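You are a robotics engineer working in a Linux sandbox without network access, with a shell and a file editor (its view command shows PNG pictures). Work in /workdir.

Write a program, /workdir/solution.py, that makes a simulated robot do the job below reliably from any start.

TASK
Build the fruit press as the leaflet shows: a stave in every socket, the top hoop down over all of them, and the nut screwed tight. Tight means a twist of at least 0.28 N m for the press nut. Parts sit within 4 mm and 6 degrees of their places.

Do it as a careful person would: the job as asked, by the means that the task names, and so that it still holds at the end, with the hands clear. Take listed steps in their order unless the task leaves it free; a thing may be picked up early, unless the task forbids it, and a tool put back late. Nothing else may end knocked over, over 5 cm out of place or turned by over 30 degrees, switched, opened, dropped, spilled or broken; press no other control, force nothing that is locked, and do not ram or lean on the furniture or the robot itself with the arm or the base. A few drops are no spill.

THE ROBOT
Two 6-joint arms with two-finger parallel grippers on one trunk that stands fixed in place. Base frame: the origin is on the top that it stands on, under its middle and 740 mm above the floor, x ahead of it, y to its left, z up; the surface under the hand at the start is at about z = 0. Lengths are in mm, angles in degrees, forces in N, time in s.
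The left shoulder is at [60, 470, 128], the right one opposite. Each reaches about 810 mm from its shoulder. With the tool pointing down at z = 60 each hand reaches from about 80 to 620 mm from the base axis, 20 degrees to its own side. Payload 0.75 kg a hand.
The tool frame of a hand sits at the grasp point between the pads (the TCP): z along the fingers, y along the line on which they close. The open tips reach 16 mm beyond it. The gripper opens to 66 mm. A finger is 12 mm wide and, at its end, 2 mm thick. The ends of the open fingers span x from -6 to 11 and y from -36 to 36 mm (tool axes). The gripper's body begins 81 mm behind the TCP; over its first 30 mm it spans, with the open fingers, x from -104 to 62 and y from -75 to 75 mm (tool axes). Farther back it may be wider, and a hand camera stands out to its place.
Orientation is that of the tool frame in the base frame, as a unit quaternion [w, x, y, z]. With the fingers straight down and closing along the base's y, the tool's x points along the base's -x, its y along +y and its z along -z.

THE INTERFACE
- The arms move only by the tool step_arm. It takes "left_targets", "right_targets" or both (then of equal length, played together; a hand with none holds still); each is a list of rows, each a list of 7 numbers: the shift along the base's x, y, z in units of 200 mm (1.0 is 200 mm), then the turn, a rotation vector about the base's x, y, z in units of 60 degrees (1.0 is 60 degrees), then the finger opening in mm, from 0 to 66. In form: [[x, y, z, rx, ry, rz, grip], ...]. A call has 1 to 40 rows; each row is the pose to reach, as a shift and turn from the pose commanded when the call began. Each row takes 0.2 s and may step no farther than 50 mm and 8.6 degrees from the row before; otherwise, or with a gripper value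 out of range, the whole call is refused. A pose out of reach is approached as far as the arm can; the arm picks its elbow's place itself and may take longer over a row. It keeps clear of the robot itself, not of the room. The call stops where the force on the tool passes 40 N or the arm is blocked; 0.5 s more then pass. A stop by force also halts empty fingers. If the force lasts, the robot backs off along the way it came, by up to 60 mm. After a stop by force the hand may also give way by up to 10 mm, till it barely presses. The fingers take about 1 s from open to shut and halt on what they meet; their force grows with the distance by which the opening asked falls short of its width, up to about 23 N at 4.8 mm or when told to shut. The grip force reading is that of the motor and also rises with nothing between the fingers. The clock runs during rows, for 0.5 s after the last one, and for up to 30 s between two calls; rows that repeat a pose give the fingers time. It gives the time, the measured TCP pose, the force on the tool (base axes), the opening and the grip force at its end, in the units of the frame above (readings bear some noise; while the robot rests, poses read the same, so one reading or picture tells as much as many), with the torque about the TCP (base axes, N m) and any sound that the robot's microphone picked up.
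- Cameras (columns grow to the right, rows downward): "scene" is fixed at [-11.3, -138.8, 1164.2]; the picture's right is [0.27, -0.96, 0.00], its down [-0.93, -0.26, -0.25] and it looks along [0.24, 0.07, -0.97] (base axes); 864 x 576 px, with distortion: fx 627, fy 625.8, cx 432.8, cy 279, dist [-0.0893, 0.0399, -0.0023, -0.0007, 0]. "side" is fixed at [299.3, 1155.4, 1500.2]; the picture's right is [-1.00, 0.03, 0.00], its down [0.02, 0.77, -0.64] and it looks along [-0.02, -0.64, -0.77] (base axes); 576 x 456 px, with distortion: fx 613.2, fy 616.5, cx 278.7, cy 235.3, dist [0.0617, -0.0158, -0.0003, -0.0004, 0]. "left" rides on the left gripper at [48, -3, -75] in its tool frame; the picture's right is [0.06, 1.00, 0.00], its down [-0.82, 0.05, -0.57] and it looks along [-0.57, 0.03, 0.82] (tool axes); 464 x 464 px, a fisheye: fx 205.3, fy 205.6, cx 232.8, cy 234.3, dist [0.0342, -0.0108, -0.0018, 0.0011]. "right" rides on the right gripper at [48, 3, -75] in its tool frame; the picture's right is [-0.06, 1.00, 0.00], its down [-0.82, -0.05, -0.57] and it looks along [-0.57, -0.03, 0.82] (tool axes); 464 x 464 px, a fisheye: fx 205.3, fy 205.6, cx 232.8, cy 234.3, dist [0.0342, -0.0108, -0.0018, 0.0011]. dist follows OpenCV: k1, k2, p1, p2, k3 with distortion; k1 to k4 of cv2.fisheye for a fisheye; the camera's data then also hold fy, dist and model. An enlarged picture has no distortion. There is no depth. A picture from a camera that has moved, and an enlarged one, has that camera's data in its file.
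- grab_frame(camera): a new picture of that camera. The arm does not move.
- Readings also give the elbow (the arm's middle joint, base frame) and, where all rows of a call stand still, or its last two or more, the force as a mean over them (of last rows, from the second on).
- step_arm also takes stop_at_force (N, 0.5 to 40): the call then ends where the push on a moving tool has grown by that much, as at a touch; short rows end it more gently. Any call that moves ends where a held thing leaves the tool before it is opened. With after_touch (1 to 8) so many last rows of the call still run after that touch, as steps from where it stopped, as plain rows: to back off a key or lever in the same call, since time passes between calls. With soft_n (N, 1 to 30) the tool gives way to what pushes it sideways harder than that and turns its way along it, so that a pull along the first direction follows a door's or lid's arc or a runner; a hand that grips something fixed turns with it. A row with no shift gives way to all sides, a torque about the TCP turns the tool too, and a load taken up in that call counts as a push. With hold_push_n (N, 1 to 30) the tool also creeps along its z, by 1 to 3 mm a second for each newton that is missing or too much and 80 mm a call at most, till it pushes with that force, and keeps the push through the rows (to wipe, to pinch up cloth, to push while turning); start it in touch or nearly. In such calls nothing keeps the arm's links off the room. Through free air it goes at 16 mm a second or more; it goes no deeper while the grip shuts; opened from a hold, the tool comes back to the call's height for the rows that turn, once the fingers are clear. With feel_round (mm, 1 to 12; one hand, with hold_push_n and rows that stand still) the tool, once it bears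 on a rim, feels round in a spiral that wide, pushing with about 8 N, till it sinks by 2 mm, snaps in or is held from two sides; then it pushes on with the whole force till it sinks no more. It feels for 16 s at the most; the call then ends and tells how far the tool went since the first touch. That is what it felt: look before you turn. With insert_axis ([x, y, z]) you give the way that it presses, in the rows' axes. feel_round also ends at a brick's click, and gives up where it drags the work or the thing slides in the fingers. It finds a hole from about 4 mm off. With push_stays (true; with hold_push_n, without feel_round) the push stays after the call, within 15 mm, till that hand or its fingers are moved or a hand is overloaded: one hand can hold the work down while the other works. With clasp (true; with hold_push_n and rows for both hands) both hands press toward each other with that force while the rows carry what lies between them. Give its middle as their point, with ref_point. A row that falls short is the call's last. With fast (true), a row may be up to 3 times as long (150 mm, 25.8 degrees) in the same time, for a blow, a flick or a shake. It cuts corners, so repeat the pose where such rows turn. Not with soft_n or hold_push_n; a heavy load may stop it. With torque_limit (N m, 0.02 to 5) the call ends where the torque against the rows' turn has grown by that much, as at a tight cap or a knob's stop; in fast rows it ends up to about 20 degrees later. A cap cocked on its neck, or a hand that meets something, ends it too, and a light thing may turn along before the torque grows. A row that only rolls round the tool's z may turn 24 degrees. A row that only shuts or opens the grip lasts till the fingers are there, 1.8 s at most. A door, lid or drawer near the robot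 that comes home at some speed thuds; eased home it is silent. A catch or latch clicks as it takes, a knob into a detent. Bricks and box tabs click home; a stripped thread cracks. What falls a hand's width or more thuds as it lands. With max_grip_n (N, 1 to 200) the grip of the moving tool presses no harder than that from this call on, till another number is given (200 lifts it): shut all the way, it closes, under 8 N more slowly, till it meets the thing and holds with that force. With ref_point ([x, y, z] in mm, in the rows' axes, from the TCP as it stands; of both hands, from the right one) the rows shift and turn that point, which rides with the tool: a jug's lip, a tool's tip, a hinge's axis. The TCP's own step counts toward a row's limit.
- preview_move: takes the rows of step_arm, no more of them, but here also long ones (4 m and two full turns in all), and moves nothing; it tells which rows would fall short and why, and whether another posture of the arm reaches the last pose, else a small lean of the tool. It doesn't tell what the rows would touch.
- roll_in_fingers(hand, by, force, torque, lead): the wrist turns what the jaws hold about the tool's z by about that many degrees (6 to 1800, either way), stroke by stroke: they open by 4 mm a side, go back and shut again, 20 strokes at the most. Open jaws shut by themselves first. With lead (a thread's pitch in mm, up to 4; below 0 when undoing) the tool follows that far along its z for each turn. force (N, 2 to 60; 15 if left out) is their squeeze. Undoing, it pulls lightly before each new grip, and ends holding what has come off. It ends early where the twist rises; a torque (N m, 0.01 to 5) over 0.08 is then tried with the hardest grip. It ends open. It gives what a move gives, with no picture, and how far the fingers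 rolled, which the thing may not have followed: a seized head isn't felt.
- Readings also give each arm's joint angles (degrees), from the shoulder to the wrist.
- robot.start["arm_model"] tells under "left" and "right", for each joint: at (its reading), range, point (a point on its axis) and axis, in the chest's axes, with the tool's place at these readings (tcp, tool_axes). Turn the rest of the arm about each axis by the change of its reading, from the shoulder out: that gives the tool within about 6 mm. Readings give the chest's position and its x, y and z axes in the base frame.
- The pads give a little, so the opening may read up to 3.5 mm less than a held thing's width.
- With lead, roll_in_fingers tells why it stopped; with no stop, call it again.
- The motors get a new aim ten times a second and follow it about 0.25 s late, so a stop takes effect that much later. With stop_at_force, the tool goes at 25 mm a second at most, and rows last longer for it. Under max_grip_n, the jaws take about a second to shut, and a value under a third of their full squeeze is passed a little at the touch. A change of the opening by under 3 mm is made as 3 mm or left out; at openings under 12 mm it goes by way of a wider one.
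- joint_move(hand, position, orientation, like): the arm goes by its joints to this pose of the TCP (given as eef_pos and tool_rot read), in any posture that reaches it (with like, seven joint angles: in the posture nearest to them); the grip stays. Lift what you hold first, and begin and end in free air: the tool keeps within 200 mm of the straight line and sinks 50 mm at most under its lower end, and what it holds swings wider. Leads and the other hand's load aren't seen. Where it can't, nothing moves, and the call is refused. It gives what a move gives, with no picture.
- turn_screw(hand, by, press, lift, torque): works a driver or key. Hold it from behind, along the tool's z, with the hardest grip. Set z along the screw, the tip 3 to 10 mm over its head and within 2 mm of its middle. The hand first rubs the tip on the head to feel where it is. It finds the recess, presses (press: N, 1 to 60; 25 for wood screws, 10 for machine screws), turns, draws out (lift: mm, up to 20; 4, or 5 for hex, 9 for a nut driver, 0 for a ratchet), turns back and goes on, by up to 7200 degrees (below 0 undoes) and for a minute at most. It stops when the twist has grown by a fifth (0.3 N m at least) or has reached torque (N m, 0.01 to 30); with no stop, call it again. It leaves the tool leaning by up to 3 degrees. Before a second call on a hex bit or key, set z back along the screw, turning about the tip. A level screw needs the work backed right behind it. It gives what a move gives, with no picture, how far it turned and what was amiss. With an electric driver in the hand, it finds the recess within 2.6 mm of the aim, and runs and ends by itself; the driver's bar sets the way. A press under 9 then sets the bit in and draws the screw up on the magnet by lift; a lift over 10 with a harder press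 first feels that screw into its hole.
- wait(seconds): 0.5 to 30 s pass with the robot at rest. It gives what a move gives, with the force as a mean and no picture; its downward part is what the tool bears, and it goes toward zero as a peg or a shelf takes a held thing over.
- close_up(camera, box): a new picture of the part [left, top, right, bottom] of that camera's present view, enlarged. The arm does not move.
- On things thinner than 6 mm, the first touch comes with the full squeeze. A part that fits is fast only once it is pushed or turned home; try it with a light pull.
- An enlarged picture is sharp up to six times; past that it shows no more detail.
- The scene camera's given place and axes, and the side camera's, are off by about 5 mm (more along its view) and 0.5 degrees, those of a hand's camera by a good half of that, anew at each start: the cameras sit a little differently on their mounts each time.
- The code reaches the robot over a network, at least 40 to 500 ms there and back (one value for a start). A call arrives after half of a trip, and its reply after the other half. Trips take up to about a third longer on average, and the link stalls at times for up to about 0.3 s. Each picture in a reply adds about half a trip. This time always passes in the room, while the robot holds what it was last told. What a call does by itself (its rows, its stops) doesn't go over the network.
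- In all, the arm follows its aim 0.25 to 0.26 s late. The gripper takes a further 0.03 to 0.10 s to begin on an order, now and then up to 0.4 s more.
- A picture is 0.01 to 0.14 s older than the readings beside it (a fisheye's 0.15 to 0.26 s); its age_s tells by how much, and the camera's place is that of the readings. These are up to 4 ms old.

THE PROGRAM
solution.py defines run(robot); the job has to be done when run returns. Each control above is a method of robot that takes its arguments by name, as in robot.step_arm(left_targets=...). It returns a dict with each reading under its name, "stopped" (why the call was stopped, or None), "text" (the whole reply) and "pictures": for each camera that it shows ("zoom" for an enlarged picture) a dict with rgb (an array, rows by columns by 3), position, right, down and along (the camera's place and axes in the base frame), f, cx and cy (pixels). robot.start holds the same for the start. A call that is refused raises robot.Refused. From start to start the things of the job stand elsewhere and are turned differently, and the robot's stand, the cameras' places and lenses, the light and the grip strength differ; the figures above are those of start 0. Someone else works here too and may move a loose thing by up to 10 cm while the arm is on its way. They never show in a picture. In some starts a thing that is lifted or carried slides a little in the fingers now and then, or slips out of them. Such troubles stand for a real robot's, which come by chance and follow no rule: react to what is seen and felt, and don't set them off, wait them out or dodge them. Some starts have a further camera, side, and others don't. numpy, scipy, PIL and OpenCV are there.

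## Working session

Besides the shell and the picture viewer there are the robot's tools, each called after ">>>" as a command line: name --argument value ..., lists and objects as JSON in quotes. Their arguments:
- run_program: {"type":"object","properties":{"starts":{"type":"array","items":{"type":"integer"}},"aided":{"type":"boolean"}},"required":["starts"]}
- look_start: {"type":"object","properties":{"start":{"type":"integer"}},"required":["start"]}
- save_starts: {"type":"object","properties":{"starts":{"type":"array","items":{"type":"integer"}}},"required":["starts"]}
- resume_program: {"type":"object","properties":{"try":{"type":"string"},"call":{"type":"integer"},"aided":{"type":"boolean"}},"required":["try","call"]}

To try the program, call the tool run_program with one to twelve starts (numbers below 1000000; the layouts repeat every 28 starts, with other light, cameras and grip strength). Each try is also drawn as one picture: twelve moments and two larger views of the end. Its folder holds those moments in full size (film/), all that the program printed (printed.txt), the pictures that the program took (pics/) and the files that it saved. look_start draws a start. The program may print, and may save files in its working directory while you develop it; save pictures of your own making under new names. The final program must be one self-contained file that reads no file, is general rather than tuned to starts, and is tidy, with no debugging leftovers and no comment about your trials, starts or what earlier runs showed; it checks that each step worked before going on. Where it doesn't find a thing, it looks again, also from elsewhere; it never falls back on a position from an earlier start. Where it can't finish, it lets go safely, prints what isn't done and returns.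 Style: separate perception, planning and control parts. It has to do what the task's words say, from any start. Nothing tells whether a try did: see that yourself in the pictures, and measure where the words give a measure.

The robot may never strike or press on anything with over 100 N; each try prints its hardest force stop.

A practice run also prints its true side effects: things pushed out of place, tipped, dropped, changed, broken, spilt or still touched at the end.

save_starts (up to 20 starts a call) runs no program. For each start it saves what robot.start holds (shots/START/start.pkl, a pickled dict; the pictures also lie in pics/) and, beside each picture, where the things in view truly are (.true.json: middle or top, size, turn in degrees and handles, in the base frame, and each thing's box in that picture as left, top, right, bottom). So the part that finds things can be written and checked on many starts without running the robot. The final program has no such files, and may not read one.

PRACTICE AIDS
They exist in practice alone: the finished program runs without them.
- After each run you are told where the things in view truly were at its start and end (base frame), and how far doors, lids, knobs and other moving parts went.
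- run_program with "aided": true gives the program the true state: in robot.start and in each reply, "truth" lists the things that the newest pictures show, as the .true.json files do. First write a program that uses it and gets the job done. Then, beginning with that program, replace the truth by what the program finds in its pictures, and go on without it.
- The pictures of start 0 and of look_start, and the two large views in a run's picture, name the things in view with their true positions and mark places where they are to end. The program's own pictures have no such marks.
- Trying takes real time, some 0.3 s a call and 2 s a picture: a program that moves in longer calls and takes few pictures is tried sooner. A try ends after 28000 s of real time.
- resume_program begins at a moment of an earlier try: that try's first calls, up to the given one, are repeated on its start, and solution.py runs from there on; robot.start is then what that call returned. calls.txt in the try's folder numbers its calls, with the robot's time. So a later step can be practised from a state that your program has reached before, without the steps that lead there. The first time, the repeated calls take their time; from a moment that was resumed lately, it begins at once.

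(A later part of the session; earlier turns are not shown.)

```bash
cd /workdir && ls -la . src dev runs && wc -l src/*.py
```

```text
.:
total 72
drwxr-xr-x  9 agent agent  4096 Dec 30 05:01 .
drwxr-xr-x 22 root  root   4096 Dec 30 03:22 ..
drwxr-xr-x  2 agent agent  4096 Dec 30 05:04 dev
drwxr-xr-x  2 agent agent  4096 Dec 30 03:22 pics
drwxr-xr-x  8 agent agent  4096 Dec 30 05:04 runs
drwxr-xr-x 30 agent agent  4096 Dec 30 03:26 shots
-rw-r--r--  1 agent agent 30671 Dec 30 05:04 solution.py
drwxr-xr-x  2 agent agent  4096 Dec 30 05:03 src
drwxr-xr-x  3 agent agent  4096 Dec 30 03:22 start0
drwxr-xr-x  2 agent agent  4096 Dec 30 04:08 v

dev:
total 133120
drwxr-xr-x 2 agent agent      4096 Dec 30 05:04 .
drwxr-xr-x 9 agent agent      4096 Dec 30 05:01 ..
-rw-r--r-- 1 agent agent      6843 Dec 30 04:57 P0.pkl
-rw-r--r-- 1 agent agent 136182963 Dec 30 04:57 V0.pkl
-rw-r--r-- 1 agent agent       461 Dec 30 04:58 bases.py
-rw-r--r-- 1 agent agent       279 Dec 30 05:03 build.py
-rw-r--r-- 1 agent agent     29004 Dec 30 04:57 err.pkl
-rw-r--r-- 1 agent agent       888 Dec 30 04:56 err.py
-rw-r--r-- 1 agent agent      1240 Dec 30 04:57 err2.py
-rw-r--r-- 1 agent agent      4990 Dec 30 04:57 geo.py
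-rw-r--r-- 1 agent agent      2177 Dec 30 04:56 geo2.py
-rw-r--r-- 1 agent agent     27807 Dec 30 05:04 lib.py
-rw-r--r-- 1 agent agent       810 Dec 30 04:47 sheet.py
-rw-r--r-- 1 agent agent      2862 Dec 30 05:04 t1.py
-rw-r--r-- 1 agent agent      1573 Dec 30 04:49 vis0.py
-rw-r--r-- 1 agent agent      2631 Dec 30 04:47 x0.py
-rw-r--r-- 1 agent agent      5178 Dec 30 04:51 x1.py

runs:
total 32
drwxr-xr-x 8 agent agent 4096 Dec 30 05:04 .
drwxr-xr-x 9 agent agent 4096 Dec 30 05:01 ..
drwxr-xr-x 4 agent agent 4096 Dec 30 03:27 003_start0
drwxr-xr-x 4 agent agent 4096 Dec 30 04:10 004_start0
drwxr-xr-x 4 agent agent 4096 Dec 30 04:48 005_start0
drwxr-xr-x 4 agent agent 4096 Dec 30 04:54 006_start0
drwxr-xr-x 4 agent agent 4096 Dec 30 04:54 006_start1
drwxr-xr-x 4 agent agent 4096 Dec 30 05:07 007_start0

src:
total 48
drwxr-xr-x 2 agent agent 4096 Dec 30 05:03 .
drwxr-xr-x 9 agent agent 4096 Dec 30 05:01 ..
-rw-r--r-- 1 agent agent  489 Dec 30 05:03 00_head.py
-rw-r--r-- 1 agent agent 7418 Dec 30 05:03 10_geometry.py
-rw-r--r-- 1 agent agent 1129 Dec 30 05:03 20_parts.py
-rw-r--r-- 1 agent agent 5158 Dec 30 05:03 30_kinematics.py
-rw-r--r-- 1 agent agent 7480 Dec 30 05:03 40_camera.py
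-rw-r--r-- 1 agent agent 6123 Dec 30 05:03 60_control.py
   15 src/00_head.py
  213 src/10_geometry.py
   23 src/20_parts.py
  113 src/30_kinematics.py
  148 src/40_camera.py
  123 src/60_control.py
  635 total
```

```bash
cd /workdir && cat src/00_head.py src/10_geometry.py src/20_parts.py
```

```text
"""Builds the fruit press of the leaflet with two arms.

Order of work: strainer disc, lower hoop, ten staves, top hoop, press plate,
two crossed press blocks, washer, press nut.

Lengths are in mm and angles in degrees.  A pose is a 4x4 matrix.  A part's own
frame sits at the middle of its underside, with z up.
"""
import itertools

import cv2
import numpy as np
from scipy.optimize import least_squares
from scipy.spatial import ConvexHull
from scipy.spatial.transform import Rotation
# =============================================================================
# Geometry
# =============================================================================

UP = np.array([0.0, 0.0, 1.0])


def turn(vector):
    """Rotation matrix of a rotation vector."""
    return cv2.Rodrigues(np.radians(np.asarray(vector, float)))[0]


def turn_of(matrix):
    """Rotation vector of a rotation matrix."""
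    return Rotation.from_matrix(matrix[:3, :3]).as_rotvec(degrees=True)


def about_y(angle):
    c, s = np.cos(np.radians(angle)), np.sin(np.radians(angle))
    return np.array([[c, 0, s], [0, 1, 0], [-s, 0, c]])


def about_z(angle):
    c, s = np.cos(np.radians(angle)), np.sin(np.radians(angle))
    return np.array([[c, -s, 0], [s, c, 0], [0, 0, 1]])


def pose(position=(0, 0, 0), rotation=None):
    T = np.eye(4)
    T[:3, 3] = position
    if rotation is not None:
        T[:3, :3] = rotation
    return T


def upright(x, y, z=0.0, yaw=0.0):
    return pose((x, y, z), about_z(yaw))


def inverse(T):
    return pose(-T[:3, :3].T @ T[:3, 3], T[:3, :3].T)


def carry(T, points):
    """Points given in the frame T, in the frame that T is given in."""
    return np.asarray(points, float) @ T[:3, :3].T + T[:3, 3]


def shifted(T, shift):
    return pose(T[:3, 3] + shift, T[:3, :3])


def nudged(T, step, pivot):
    """T turned by step[:3] about the pivot and shifted by step[3:]."""
    R = turn(step[:3])
    return pose(R @ (T[:3, 3] - pivot) + pivot + step[3:], R @ T[:3, :3])


def step_between(A, B, pivot):
    """The step for which nudged(A, step, pivot) is B."""
    D = B @ inverse(A)
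    return np.r_[turn_of(D), carry(D, pivot) - pivot]


def blend(A, B, share):
    return nudged(A, step_between(A, B, A[:3, 3]) * share, A[:3, 3])


def heading(vector):
    return float(np.degrees(np.arctan2(vector[1], vector[0])))


def yaw_of(T):
    return heading(T[:3, 0])


def lean_of(T):
    return float(np.degrees(np.arccos(np.clip(T[2, 2], -1, 1))))


def wrap(angle, period=360.0):
    return (angle + period / 2) % period - period / 2


def norm(vectors):
    return np.linalg.norm(vectors, axis=-1)


def unit(vectors):
    vectors = np.asarray(vectors, float)
    return vectors / (norm(vectors)[..., None] + 1e-12)


class Tube:
    """A hollow or full cylinder round the z axis."""

    def __init__(self, inner, outer, bottom, top):
        self.inner, self.outer, self.bottom, self.top = inner, outer, bottom, top

    def gap(self, points):
        r, z = norm(points[:, :2]), points[:, 2]
        across = np.maximum(r - self.outer, self.inner - r) if self.inner else r - self.outer
        along = np.maximum(z - self.top, self.bottom - z)
        return np.where((across > 0) & (along > 0), np.hypot(across, along), np.maximum(across, along))

    def hides(self, starts, rays, grow):
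        """Which of the segments from starts to starts + rays pass through it."""
        dz = np.where(np.abs(rays[:, 2]) < 1e-9, 1e-9, rays[:, 2])
        a, b = (self.bottom - grow - starts[:, 2]) / dz, (self.top + grow - starts[:, 2]) / dz
        first, last = np.maximum(np.minimum(a, b), 0), np.minimum(np.maximum(a, b), 1)
        square = (rays[:, :2] ** 2).sum(1) + 1e-9
        middle = -(starts[:, :2] * rays[:, :2]).sum(1) / square
        miss = ((starts[:, :2] + rays[:, :2] * middle[:, None]) ** 2).sum(1)

        def length_within(radius):
            half = np.sqrt(np.maximum(max(radius, 0) ** 2 - miss, 0) / square)
            return np.maximum(np.minimum(last, middle + half) - np.maximum(first, middle - half), 0)

        return length_within(self.outer + grow) - length_within(self.inner - grow) > 1e-6


class Hull:
    """The convex hull of some corners."""

    def __init__(self, corners):
        self.corners = np.asarray(corners, float)
        self.planes = np.unique(ConvexHull(self.corners).equations.round(6), axis=0)

    def gap(self, points):
        return (points @ self.planes[:, :3].T + self.planes[:, 3]).max(1)

    def hides(self, starts, rays, grow):
        height = starts @ self.planes[:, :3].T + self.planes[:, 3] - grow
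        rate = rays @ self.planes[:, :3].T
        rate = np.where(np.abs(rate) < 1e-9, 1e-9, rate)
        crossing = -height / rate
        return np.where(rate < 0, crossing, 0).max(1).clip(0) < np.where(rate > 0, crossing, 1).min(1).clip(None, 1)

    def ridges(self):
        """Pairs of corners that share two faces."""
        on = np.abs(self.corners @ self.planes[:, :3].T + self.planes[:, 3]) < 1e-3
        return [(self.corners[i], self.corners[j]) for i, j in itertools.combinations(range(len(on)), 2)
                if (on[i] & on[j]).sum() >= 2]


def box(x, y, z):
    """The box that spans the three ranges."""
    return Hull(list(itertools.product(x, y, z)))


class Shape:
    """Solids, for clearance and hiding, and the edges that show in a picture.

    An edge is kept as samples: a point, its tangent and, at the rim of a lit
    top face, the direction in which the picture gets darker (else zero).
    """

    def __init__(self, *solids):
        self.solids = list(solids)
        self.edges = np.zeros((0, 3, 3))
        self.barrels = []

    def ring(self, radius, z, spacing=2.5, darker=0):
        count = max(20, int(2 * np.pi * radius / spacing))
        angles = (np.arange(count) + 0.5) * 2 * np.pi / count
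        out = np.stack([np.cos(angles), np.sin(angles), 0 * angles], 1)
        self.edges = np.r_[self.edges, np.stack([out * radius + UP * z, np.cross(UP, out), out * darker], 1)]
        return self

    def line(self, a, b, spacing=2.5, darker=(0, 0, 0)):
        a, b = np.asarray(a, float), np.asarray(b, float)
        count = max(1, int(norm(b - a) / spacing))
        points = a + np.outer((np.arange(count) + 1) / (count + 1), b - a)
        self.edges = np.r_[self.edges, np.stack(np.broadcast_arrays(points, unit(b - a), darker), 1)]
        return self

    def barrel(self, radius, bottom, top):
        """An upright cylinder wall, of which the two outlines show."""
        self.barrels.append((radius, bottom, top))
        return self

    def tube(self, inner, outer, bottom, top, spacing=2.5):
        self.solids.append(Tube(inner, outer, bottom, top))
        for z in (bottom, top):
            self.ring(outer, z, spacing)
            if inner:
                self.ring(inner, z, spacing)
        return self.barrel(outer, bottom, top) if top - bottom > 7 else self

    def hull(self, solid, spacing=2.5):
        self.solids.append(solid)
        for a, b in solid.ridges():
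            self.line(a, b, spacing)
        return self

    def edges_from(self, eye):
        """The edge samples with the barrels' outlines as seen from the eye."""
        outlines = Shape()
        for radius, bottom, top in self.barrels:
            spread = np.degrees(np.arccos(min(1.0, radius / (norm(eye[:2]) + 1e-9))))
            for side in (-1, 1):
                foot = about_z(heading(eye) + side * spread)[:, 0] * radius
                outlines.line(foot + UP * bottom, foot + UP * top, 2.0)
        return np.r_[self.edges, outlines.edges]

    def hides(self, points, eye, grow):
        hidden = np.zeros(len(points), bool)
        for solid in self.solids:
            hidden |= solid.hides(points, eye - points, grow)
        return hidden

    def gap(self, points):
        return np.min([solid.gap(points) for solid in self.solids], axis=0)
# =============================================================================
# The things, with their measures
# =============================================================================

FLOOR, SOCKET_TOP, COLLAR_TOP, RIM_TOP, SPINDLE_TOP = 31.0, 51.0, 58.0, 45.8, 186.0


def press_shape():
    """The pan with its collar, its ten sockets and the spindle."""
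    shape = Shape(Tube(0, 101.2, 26, FLOOR), Tube(98.1, 101.2, 26, RIM_TOP), Tube(72.4, 75, FLOOR, COLLAR_TOP),
                  Tube(0, 6, FLOOR, SPINDLE_TOP))
    shape.ring(101.2, RIM_TOP, 4).ring(98.1, RIM_TOP, 4, darker=-1)
    shape.ring(75, COLLAR_TOP, 4, darker=1).ring(72.4, COLLAR_TOP, 4, darker=-1)
    for k in range(10):
        R = about_z(36 * k)
        for radius, side in ((49.7, -1), (52.1, 1)):
            shape.line(R @ (radius, -15, SOCKET_TOP + 1), R @ (radius, 15, SOCKET_TOP + 1), 4, side * R[:, 0])
        for side in (-1, 1):
            shape.line(R @ (52.6, 14.5 * side, SOCKET_TOP), R @ (64.4, 14.5 * side, SOCKET_TOP), 2.5, -side * R[:, 1])
    return shape.barrel(6, SPINDLE_TOP - 38, SPINDLE_TOP - 2)


PRESS = press_shape()
```

```bash
cd /workdir && cat src/30_kinematics.py src/40_camera.py
```

```text
# =============================================================================
# Kinematics
# =============================================================================

UPPER_ARM = np.array([60.0, 0.0, 300.0])
FOREARM = 300.0
WRIST_TO_TCP = 199.7
JOINT_LOW = np.array([-175.0, -104.0, 2.0, -175.0, -105.0, -175.0])
JOINT_HIGH = np.array([175.0, 70.0, 178.0, 175.0, 126.0, 175.0])
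FINGERS_DOWN = np.diag([-1.0, 1.0, -1.0])


class Linkage:
    """The nominal arm.  Joints: waist, shoulder, elbow, forearm roll, wrist pitch, tool roll."""

    def __init__(self, shoulder):
        self.shoulder = np.asarray(shoulder, float)

    def frames(self, q):
        """Elbow, wrist and tool pose."""
        R = about_z(q[0]) @ about_y(q[1])
        elbow = self.shoulder + R @ UPPER_ARM
        R = R @ about_y(q[2])
        wrist = elbow + R[:, 2] * FOREARM
        R = R @ about_z(q[3]) @ about_y(q[4]) @ about_z(q[5])
        return elbow, wrist, pose(wrist + R[:, 2] * WRIST_TO_TCP, R)

    def tool(self, q):
        return self.frames(q)[2]

    def joints(self, T):
        """The elbow-up, wrist-down posture for a tool pose; None beyond its reach."""
        wrist = T[:3, 3] - T[:3, 2] * WRIST_TO_TCP - self.shoulder
        upper, kink = norm(UPPER_ARM), np.arctan2(UPPER_ARM[0], UPPER_ARM[2])
        cosine = (wrist @ wrist - upper ** 2 - FOREARM ** 2) / (2 * upper * FOREARM)
        if abs(cosine) > 1:
            return None
        bend = np.arccos(cosine)
        lean = (np.arctan2(norm(wrist[:2]), wrist[2])
                - np.arctan2(FOREARM * np.sin(bend), upper + FOREARM * np.cos(bend)))
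        arm = [heading(wrist), np.degrees(lean - kink), np.degrees(bend + kink)]
        M = (about_z(arm[0]) @ about_y(arm[1] + arm[2])).T @ T[:3, :3]
        return np.array(arm + [heading(M[:, 2]), np.degrees(np.arccos(np.clip(M[2, 2], -1, 1))),
                               heading([-M[2, 0], M[2, 1]])])

    def jacobian(self, q, point=None):
        """Step of the tool (turn, then shift of the point) for a degree of each joint."""
        T = self.tool(q)
        point = T[:3, 3] if point is None else point
        return np.stack([step_between(T, self.tool(q + d * 0.01), point) * 100 for d in np.eye(6)], 1)


class Calibration:
    """Where the tool and its camera truly are for given joint readings.

    The unknowns are the joints' offsets, their sag under the arm's weight, the
    camera's seat on the gripper and the shoulder's place in the room.  They are
    fitted to what the camera has seen of the press and of the fingertips.
    """

    SPREAD = np.r_[[2.0] * 6, [0.7] * 4, [0.3] * 3, [2.5] * 3, [0.7] * 3, [6.0] * 3]
    USUAL = np.r_[[0.0] * 6, 0.0, 1.0, 0.0, 0.0, [0.0] * 12]
    SCATTER = np.diag([0.12] * 3 + [0.4] * 3) ** 2

    def __init__(self, linkage, mount):
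        self.linkage, self.given_mount = linkage, mount
        self.values = self.USUAL.copy()
        self.sightings, self.tips = [], []
        self.local = np.eye(4)

    def mount(self, values=None):
        values = self.values if values is None else values
        return nudged(self.given_mount, values[10:16], self.given_mount[:3, 3])

    def modelled(self, q, values=None):
        values = self.values if values is None else values
        upper, fore = np.sin(np.radians([q[1] + 11.3, q[1] + q[2]]))
        hand = (about_y(q[1] + q[2]) @ about_z(q[3]) @ about_y(q[4]))[:, 2]
        loads = [0.55 * upper + 0.4 * fore + 0.12 * hand[0], fore + 0.3 * hand[0], hand[1], hand[0]]
        bent = q + values[:6] + np.r_[0, values[6:10] * loads, 0]
        return nudged(self.linkage.tool(bent), values[16:], self.linkage.shoulder)

    def tool(self, q):
        return self.local @ self.modelled(q)

    def joints(self, T):
        """The readings at which the tool is truly at T; None beyond its reach."""
        q = self.linkage.joints(shifted(T, 0.05 * (self.linkage.shoulder - T[:3, 3])))
        for _ in range(4):
            if q is None:
                break
            q = self.linkage.joints(self.linkage.tool(q) @ inverse(self.tool(q)) @ T)
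        return q

    def add_sighting(self, q, camera, information, pivot):
        """The camera's pose was measured, with this information on a step about the pivot."""
        covariance = np.linalg.inv(information + 1e-4 * np.eye(6)) + self.SCATTER
        self.sightings.append((q, camera, np.linalg.cholesky(np.linalg.inv(covariance)).T, pivot))
        self.sightings = self.sightings[:8] + self.sightings[8:][-16:]

    def refit(self):
        def misfit(values):
            mount = self.mount(values)
            parts = [(values - self.USUAL) / self.SPREAD]
            for q, camera, root, pivot in self.sightings:
                errors = root @ step_between(camera, self.modelled(q, values) @ mount, pivot)
                parts.append(errors / (1 + errors @ errors / 30) ** 0.25)
            for tip, ray in self.tips:
                parts.append(np.cross(carry(inverse(mount), tip), ray) / 0.2)
            return np.concatenate(parts)

        self.values = least_squares(misfit, self.values, x_scale=self.SPREAD, max_nfev=4).x
        self.local = np.eye(4)
# =============================================================================
# Perception: pictures and the fit of a shape to their edges
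# =============================================================================

class View:
    """A picture with its lens and the pose of its camera (x right, y down, z ahead)."""

    def __init__(self, picture):
        u, _, vt = np.linalg.svd(np.stack([picture["right"], picture["down"], picture["along"]], 1))
        self.camera = pose(picture["position"], u @ vt)
        self.image = np.asarray(picture["rgb"], np.float32)
        self.size = np.array(self.image.shape[1::-1])
        self.focal = np.array([picture["f"], picture.get("fy", picture["f"])])
        self.centre = np.array([picture["cx"], picture["cy"]])
        self.lens, self.distortion = picture.get("model"), picture.get("dist")
        self.screens = []

    @property
    def eye(self):
        return self.camera[:3, 3]

    def pixels(self, points):
        local = (np.asarray(points, float) - self.eye) @ self.camera[:3, :3]
        if self.lens == "fisheye":
            off = norm(local[..., :2]) + 1e-9
            angle = np.arctan2(off, local[..., 2]).clip(0, 1.7)
            bent = angle * np.polyval(np.r_[self.distortion[::-1], 1.0], angle ** 2)
            flat = local[..., :2] * (bent / off)[..., None]
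        else:
            flat = local[..., :2] / np.maximum(local[..., 2:], 1e-3)
            if self.lens == "radial":
                k1, k2, p1, p2, k3 = self.distortion
                x, y = flat[..., 0], flat[..., 1]
                r2 = np.minimum(x * x + y * y, 2.0)
                gain = 1 + r2 * (k1 + r2 * (k2 + r2 * k3))
                flat = np.stack([x * gain + 2 * p1 * x * y + p2 * (r2 + 2 * x * x),
                                 y * gain + 2 * p2 * x * y + p1 * (r2 + 2 * y * y)], -1)
        return flat * self.focal + self.centre

    def rays(self, pixels):
        """Directions of pixels in the camera's frame, for a lens without distortion."""
        flat = (np.asarray(pixels, float) - self.centre) / self.focal
        return unit(np.concatenate([flat, np.ones_like(flat[..., :1])], -1))

    def shows(self, pixels, margin=3):
        inside = (pixels > margin).all(-1) & (pixels < self.size - 1 - margin).all(-1)
        if self.lens == "fisheye":
            inside &= norm(pixels - self.centre) < self.size[0] / 2 - 4 - margin
        return inside

    def sample(self, pixels, image=None):
        flat = np.asarray(pixels, np.float32).clip(-1e4, 1e4)
        grid = flat.reshape(len(flat), -1, 2)
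        values = cv2.remap(self.image if image is None else image, grid[..., 0], grid[..., 1],
                           cv2.INTER_LINEAR, borderMode=cv2.BORDER_REPLICATE)
        return values.reshape(flat.shape[:-1] + values.shape[2:])

    def hidden(self, points, others=(), grow=1.5):
        """Which points lie behind the gripper or behind other (shape, pose) pairs."""
        hidden = np.zeros(len(points), bool)
        for shape, T in [*self.screens, *others]:
            back = inverse(T)
            hidden |= shape.hides(carry(back, points), carry(back, self.eye), grow)
        return hidden

    def scale_at(self, point):
        """Pixels to the mm."""
        across = unit(np.cross(point - self.eye, self.camera[:3, 1]))
        return float(norm(self.pixels(point + across) - self.pixels(point)))


def visible_edges(view, shape, T, others=()):
    """The shape's edge samples that show in the view, with their pixels and normals there."""
    eye = carry(inverse(T), view.eye)
    edges = shape.edges_from(eye)
    edges = edges[~shape.hides(edges[:, 0], eye, -0.25)]
    points = carry(T, edges[:, 0])
    pixels = view.pixels(points)
    along = view.pixels(carry(T, edges[:, 0] + 0.1 * edges[:, 1])) - pixels
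    normals = unit(along[:, ::-1] * [1, -1])
    darker = view.pixels(carry(T, edges[:, 0] + 0.1 * edges[:, 2])) - pixels
    normals[(darker * normals).sum(1) < 0] *= -1
    keep = view.shows(pixels) & ~view.hidden(points, others)
    return edges[keep], pixels[keep], normals[keep]


def contrast(change, brightness):
    """How strongly a change of colour shows; hue counts more than shade."""
    shade = change.mean(-1, keepdims=True)
    return np.sqrt(shade[..., 0] ** 2 + 1.5 * ((change - shade) ** 2).sum(-1)) / (brightness + 25)


def edge_peaks(view, pixels, normals, signed, reach):
    """Places and strengths of the edges that are met along the normals."""
    offsets = np.arange(-reach - 1, reach + 1.01, 0.5)
    line = pixels[:, None] + normals[:, None] * offsets[None, :, None]
    aside = (normals[:, ::-1] * [1, -1])[:, None]
    profile = sum(view.sample(line + k * aside) for k in (-1, 0, 1)) / 3
    change = 2 * np.gradient(profile, axis=1)
    brightness = profile.mean((1, 2))[:, None]
    strength = np.where(signed[:, None], -change[..., 0] / (brightness + 25), contrast(change, brightness))
    before, here, after = strength[:, :-2], strength[:, 1:-1], strength[:, 2:]
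    peak = (here >= before) & (here > after) & (here > 0.02)
    places = offsets[1:-1] + 0.25 * (before - after) / np.minimum(before - 2 * here + after, -1e-9)
    return np.where(peak, places, 0), np.where(peak, np.minimum(here, 0.4), 0)


class Fit:
    """A shape's pose, the share of its edges that agree, and the information on a step about the pivot."""

    def __init__(self, T, support=0.0, count=0, information=np.zeros((6, 6))):
        self.pose, self.support, self.count, self.information = T, support, count, information


def fit_shape(view, shape, start, spread, reach, others=(), pivot=None, expected=None):
    """Moves the shape until its edges lie on those of the picture.

    spread gives the likely step (three turns, three shifts) from the expected
    pose, reach how many pixels off the start may be.
    """
    expected = start if expected is None else expected
    pivot = expected[:3, 3] if pivot is None else pivot
    prior = np.diag(1 / np.square(spread))
    step = step_between(expected, start, pivot)
    reaches = [reach]
    while reaches[-1] > 2.5:
        reaches.append(max(2.0, 0.5 * reaches[-1]))
    for reach in reaches + [2.0]:
        edges, pixels, normals = visible_edges(view, shape, nudged(expected, step, pivot), others)
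        if len(edges) < 12:
            return Fit(start)
        places, strengths = edge_peaks(view, pixels, normals, edges[:, 2].any(1), np.ceil(reach))

        def offsets(trial):
            return ((view.pixels(carry(nudged(expected, trial, pivot), edges[:, 0])) - pixels) * normals).sum(1)

        slopes = np.stack([offsets(step + d * 0.01) * 100 for d in np.eye(6)], 1)
        change, rows = np.zeros(6), np.arange(len(edges))
        for width in reach * np.array([0.8, 0.6, 0.45, 0.35]):
            misses = places - (slopes @ change)[:, None]
            best = (np.sqrt(strengths) * np.exp(-0.5 * (misses / (1.4 * width)) ** 2)).argmax(1)
            miss, strength = misses[rows, best], strengths[rows, best]
            weights = np.minimum(strength / 0.08, 1) / (1 + (miss / width) ** 2) ** 2 / max(1.0, width / 2) ** 2
            information = slopes.T @ (slopes * weights[:, None])
            change += np.linalg.solve(information + prior, slopes.T @ (weights * miss) - prior @ (step + change))
        step = step + change
    agree = (np.abs(miss) < 1.0) & (strength > 0.025)
    return Fit(nudged(expected, step, pivot), agree.mean(), int(agree.sum()), information)
```

```bash
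cd /workdir && cat src/60_control.py dev/t1.py dev/build.py
```

```text
# =============================================================================
# Control
# =============================================================================

class Arm:
    """One arm: its readings, its commanded posture and the play between the two.

    Friction lets each joint rest anywhere in a band round its command.  The
    band's middle and half width are tracked, and every move commands the joint
    beyond its goal by just that much.
    """

    SAG = np.array([0.0, 0.9, 0.4, 0.0, 0.0, 0.0])
    PLAY = np.array([0.35, 1.0, 0.8, 0.6, 0.7, 0.5])
    STILL = np.array([0.015, 0.02, 0.03, 0.05, 0.05, 0.2])

    def __init__(self, robot, hand):
        self.robot, self.hand = robot, hand
        start = robot.start
        self.linkage = Linkage(np.add(start["arm_model"][hand]["point"][1], start["chest position"]))
        self.read(start)
        given = inverse(self.reading) @ View(start["pictures"][hand]).camera
        self.calibration = Calibration(self.linkage, given)
        self.command = self.linkage.joints(self.reading)
        self.opening = 66.0
        self.band = np.stack([self.SAG, self.PLAY], 1)
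        self.doubt = np.tile(np.diag([0.5, 0.2]) ** 2, (6, 1, 1))
        self.stopped = None

    def read(self, reply):
        w, x, y, z = reply[self.hand + "_tool_rot"]
        self.reading = pose(reply[self.hand + "_eef_pos"], Rotation.from_quat([x, y, z, w]).as_matrix())
        q = np.array(reply[self.hand + "_joint angles"], float)[[0, 1, 3, 4, 5, 6]]
        q *= [-1, 1, 1, -1, 1, -1] if self.hand == "left" else 1
        weights = np.r_[[1 / 0.06] * 3, [1 / 0.08] * 3]
        misfit = step_between(self.linkage.tool(q), self.reading, self.reading[:3, 3])
        rows = np.r_[self.linkage.jacobian(q) * weights[:, None], np.eye(6) / 0.04]
        self.q = q + np.linalg.lstsq(rows, np.r_[misfit * weights, np.zeros(6)], rcond=None)[0]
        self.width = reply[self.hand + "_grip_width"]
        self.force = np.array(reply[self.hand + "_contact_force"])
        self.torque = np.array(reply[self.hand + "_ft_torque"])
        self.reply = reply

    @property
    def tool(self):
        return self.calibration.tool(self.q)

    def send(self, commands, openings=None, **options):
        """Plays joint commands as rows, put in between where they are too far apart."""
        openings = [self.opening] * len(commands) if openings is None else openings
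        rows, last = [], self.command
        for q, opening in zip(commands, openings):
            A = self.linkage.tool(last)
            step = step_between(A, self.linkage.tool(q), A[:3, 3])
            count = int(max(norm(step[:3]) / 8.2, norm(step[3:]) / 47)) + 1
            rows += [(last + (q - last) * (i + 1) / count, opening) for i in range(count)]
            last = q
        self.stopped = None
        while rows and not self.stopped:
            origin = self.linkage.tool(self.command)
            targets = []
            for q, opening in rows[:40]:
                step = step_between(origin, self.linkage.tool(q), origin[:3, 3])
                targets.append([*map(float, step[3:] / 200), *map(float, step[:3] / 60), float(opening)])
            reply = self.robot.step_arm(**{self.hand + "_targets": targets}, **options)
            self.read(reply)
            self.command, self.opening = rows[len(targets) - 1]
            rows = rows[40:]
            self.stopped = reply["stopped"] or ("out of reach" if "out of reach" in reply["text"] else None)
            if self.stopped:
                self.command = self.q - self.band[:, 0]
                self.doubt[:, 0, 0] += 0.5 ** 2
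        return not self.stopped

    def follow(self, path, free=True, rest=1, **options):
        """Moves through postures.  In free air the outcome corrects the friction bands."""
        commands, command, last = [], self.command, self.q
        way = np.zeros(6)
        for q in path:
            moves = np.abs(q - last) > self.STILL
            way = np.where(moves, np.sign(q - last), way)
            last = np.where(moves, q, last)
            command = np.where(moves, q - self.band[:, 0] + way * self.band[:, 1], command)
            command = np.clip(command, JOINT_LOW + [2, 2, 12, 2, 2, 2], JOINT_HIGH - 2)
            commands.append(command)
        before = self.q
        arrived = self.send(commands + commands[-1:] * rest, **options)
        if arrived and free:
            self.learn(way, np.abs(self.q - before).max())
        return arrived

    def learn(self, way, travel):
        self.doubt += np.diag([0.02 + 0.01 * min(travel, 30), 0.01 + 0.003 * min(travel, 30)]) ** 2
        for j in np.flatnonzero(way):
            sight = np.array([1.0, -way[j]])
            gain = self.doubt[j] @ sight / (sight @ self.doubt[j] @ sight + 0.04 ** 2)
            self.band[j] += gain * (self.q[j] - self.command[j] - sight @ self.band[j])
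            self.doubt[j] -= np.outer(gain, sight @ self.doubt[j])
        self.band[:, 1] = np.clip(self.band[:, 1], 0.2 * self.PLAY, 2.2 * self.PLAY)

    def swing(self, goal):
        """Goes to a posture with all joints moving evenly."""
        A, B = self.linkage.tool(self.q), self.linkage.tool(goal)
        count = int(max(norm(B[:3, 3] - A[:3, 3]) / 35, norm(turn_of(B @ inverse(A))) / 6.5)) + 1
        shares = np.r_[np.arange(1, count + 1) / (count + 0.4), 1.0]
        return self.follow([self.q + (goal - self.q) * share for share in shares])

    def slide(self, T, pace=12.0, **options):
        """Moves the tool along a straight line, pace mm a row."""
        start = self.tool
        step = step_between(start, T, start[:3, 3])
        count = int(max(norm(step[3:]) / pace, norm(step[:3]) / 5)) + 1
        path = [self.calibration.joints(blend(start, T, (i + 1) / count)) for i in range(count)]
        if any(q is None for q in path):
            raise Setback("a pose is out of reach")
        return self.follow(path, **options)

    def grip(self, opening, **options):
        return self.send([self.command] * 2, [opening] * 2, **options)


class Setback(Exception):
    """A step did not work out."""
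import pickle
np.set_printoptions(precision=2,suppress=True,linewidth=200)
LOG=[]
def snap(robot,cam,name,box=None,arms=()):
    r=robot.close_up(camera=cam,box=box) if box else robot.grab_frame(camera=cam)
    p=r['pictures']['zoom' if box else cam]
    LOG.append(dict(name=name,cam=cam,pic=p,arms={a.hand:(a.q,a.width,a.calibration.given_mount) for a in arms})); return p
def boxat(p,X,w):
    v=View(p); u=np.clip(v.pixels(X),w,v.size-w); return [int(u[0]-w),int(u[1]-w),int(u[0]+w),int(u[1]+w)]
def ori(A,p,tilt=0,roll=0):
    return pose(p,about_z(heading(np.array(p)-A.linkage.shoulder))@about_y(-tilt)@about_z(roll)@FINGERS_DOWN)
def run(robot):
    L=Arm(robot,'left'); R=Arm(robot,'right'); S=robot.start['pictures']; arms=(L,R)
    def rep(A,T,tag):
        print(tag,'t',A.reply['clock'],'err',step_between(T,A.tool,T[:3,3]+100*T[:3,2]),'c',A.band[:,0],'d',A.band[:,1],A.stopped or '')
    rng=np.random.default_rng(0)
    for i in range(5):
        T=ori(L,[310+rng.uniform(-50,50),70+rng.uniform(-50,50),235],20,rng.uniform(-90,90))
        L.swing(L.calibration.joints(T)); rep(L,T,'swing')
        T=shifted(T,[0,0,-12]); L.slide(T); rep(L,T,'down')
        for k in range(2): L.slide(T); rep(L,T,'again')
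        T=shifted(T,np.r_[rng.normal(0,1,2),-3]); L.slide(T); rep(L,T,'nudge')
        L.slide(T); rep(L,T,'again')
    # fingers
    for A in arms:
        T=ori(A,[330,A.linkage.shoulder[1]*.9,250]); A.swing(A.calibration.joints(T))
        for g in (66,40,15,0):
            A.grip(g); A.grip(g); print(A.width); snap(robot,A.hand,'f%s%d'%(A.hand[0],g),[130,130,336,336],arms)
            if g==15: snap(robot,A.hand,'F%s%d'%(A.hand[0],g),None,arms)
        A.grip(66)
    things={'nut':(L,[377,352,15]),'washer':(L,[74,188,5]),'lower':(L,[566,356,10]),'stave':(L,[331,254,100]),'strainer':(R,[209,-312,8]),'top':(R,[383,-408,10]),'plate':(R,[133,-102,13]),'block':(R,[462,-159,20])}
    for n,(A,p) in things.items():
        for k,(back,dz,tilt) in enumerate([(-15,70,0),(50,45,25)]):
            p=np.array(p,float); d=unit((p-A.linkage.shoulder)*[1,1,0])
            if n in('lower','top'): back+=30; dz+=30
            T=ori(A,p-back*d+dz*UP,tilt); hi=T.copy(); hi[2,3]=210
            if k==0: A.swing(A.calibration.joints(hi))
            A.slide(T,25); f=snap(robot,A.hand,'%s%d'%(n,k),None,arms); snap(robot,A.hand,'%s%dz'%(n,k),boxat(f,p,100 if n in('lower','top') else 75),arms)
        A.slide(hi,30)
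    # gripper from the side, seen by the other hand
    T=ori(R,[330,-170,260],55); R.swing(R.calibration.joints(T))
    for k,roll in enumerate((0,90)):
        T=pose([400,80,250],about_z(-17+roll)@FINGERS_DOWN); T=shifted(T,[0,20,-20]); L.swing(L.calibration.joints(T))
        f=snap(robot,'right','G%d'%k,None,arms); snap(robot,'right','G%dz'%k,boxat(f,T[:3,3]+50*UP,90),arms)
    pickle.dump(LOG,open('log.pkl','wb'))
import glob,sys
files=sorted(glob.glob('/workdir/src/*.py'))
txt='\n\n'.join(open(f).read() for f in files)
open('/workdir/dev/lib.py','w').write(txt)
for f in sys.argv[1:]: txt+='\n\n'+open(f).read()
open('/workdir/solution.py','w').write(txt)
compile(txt,'solution.py','exec')
```

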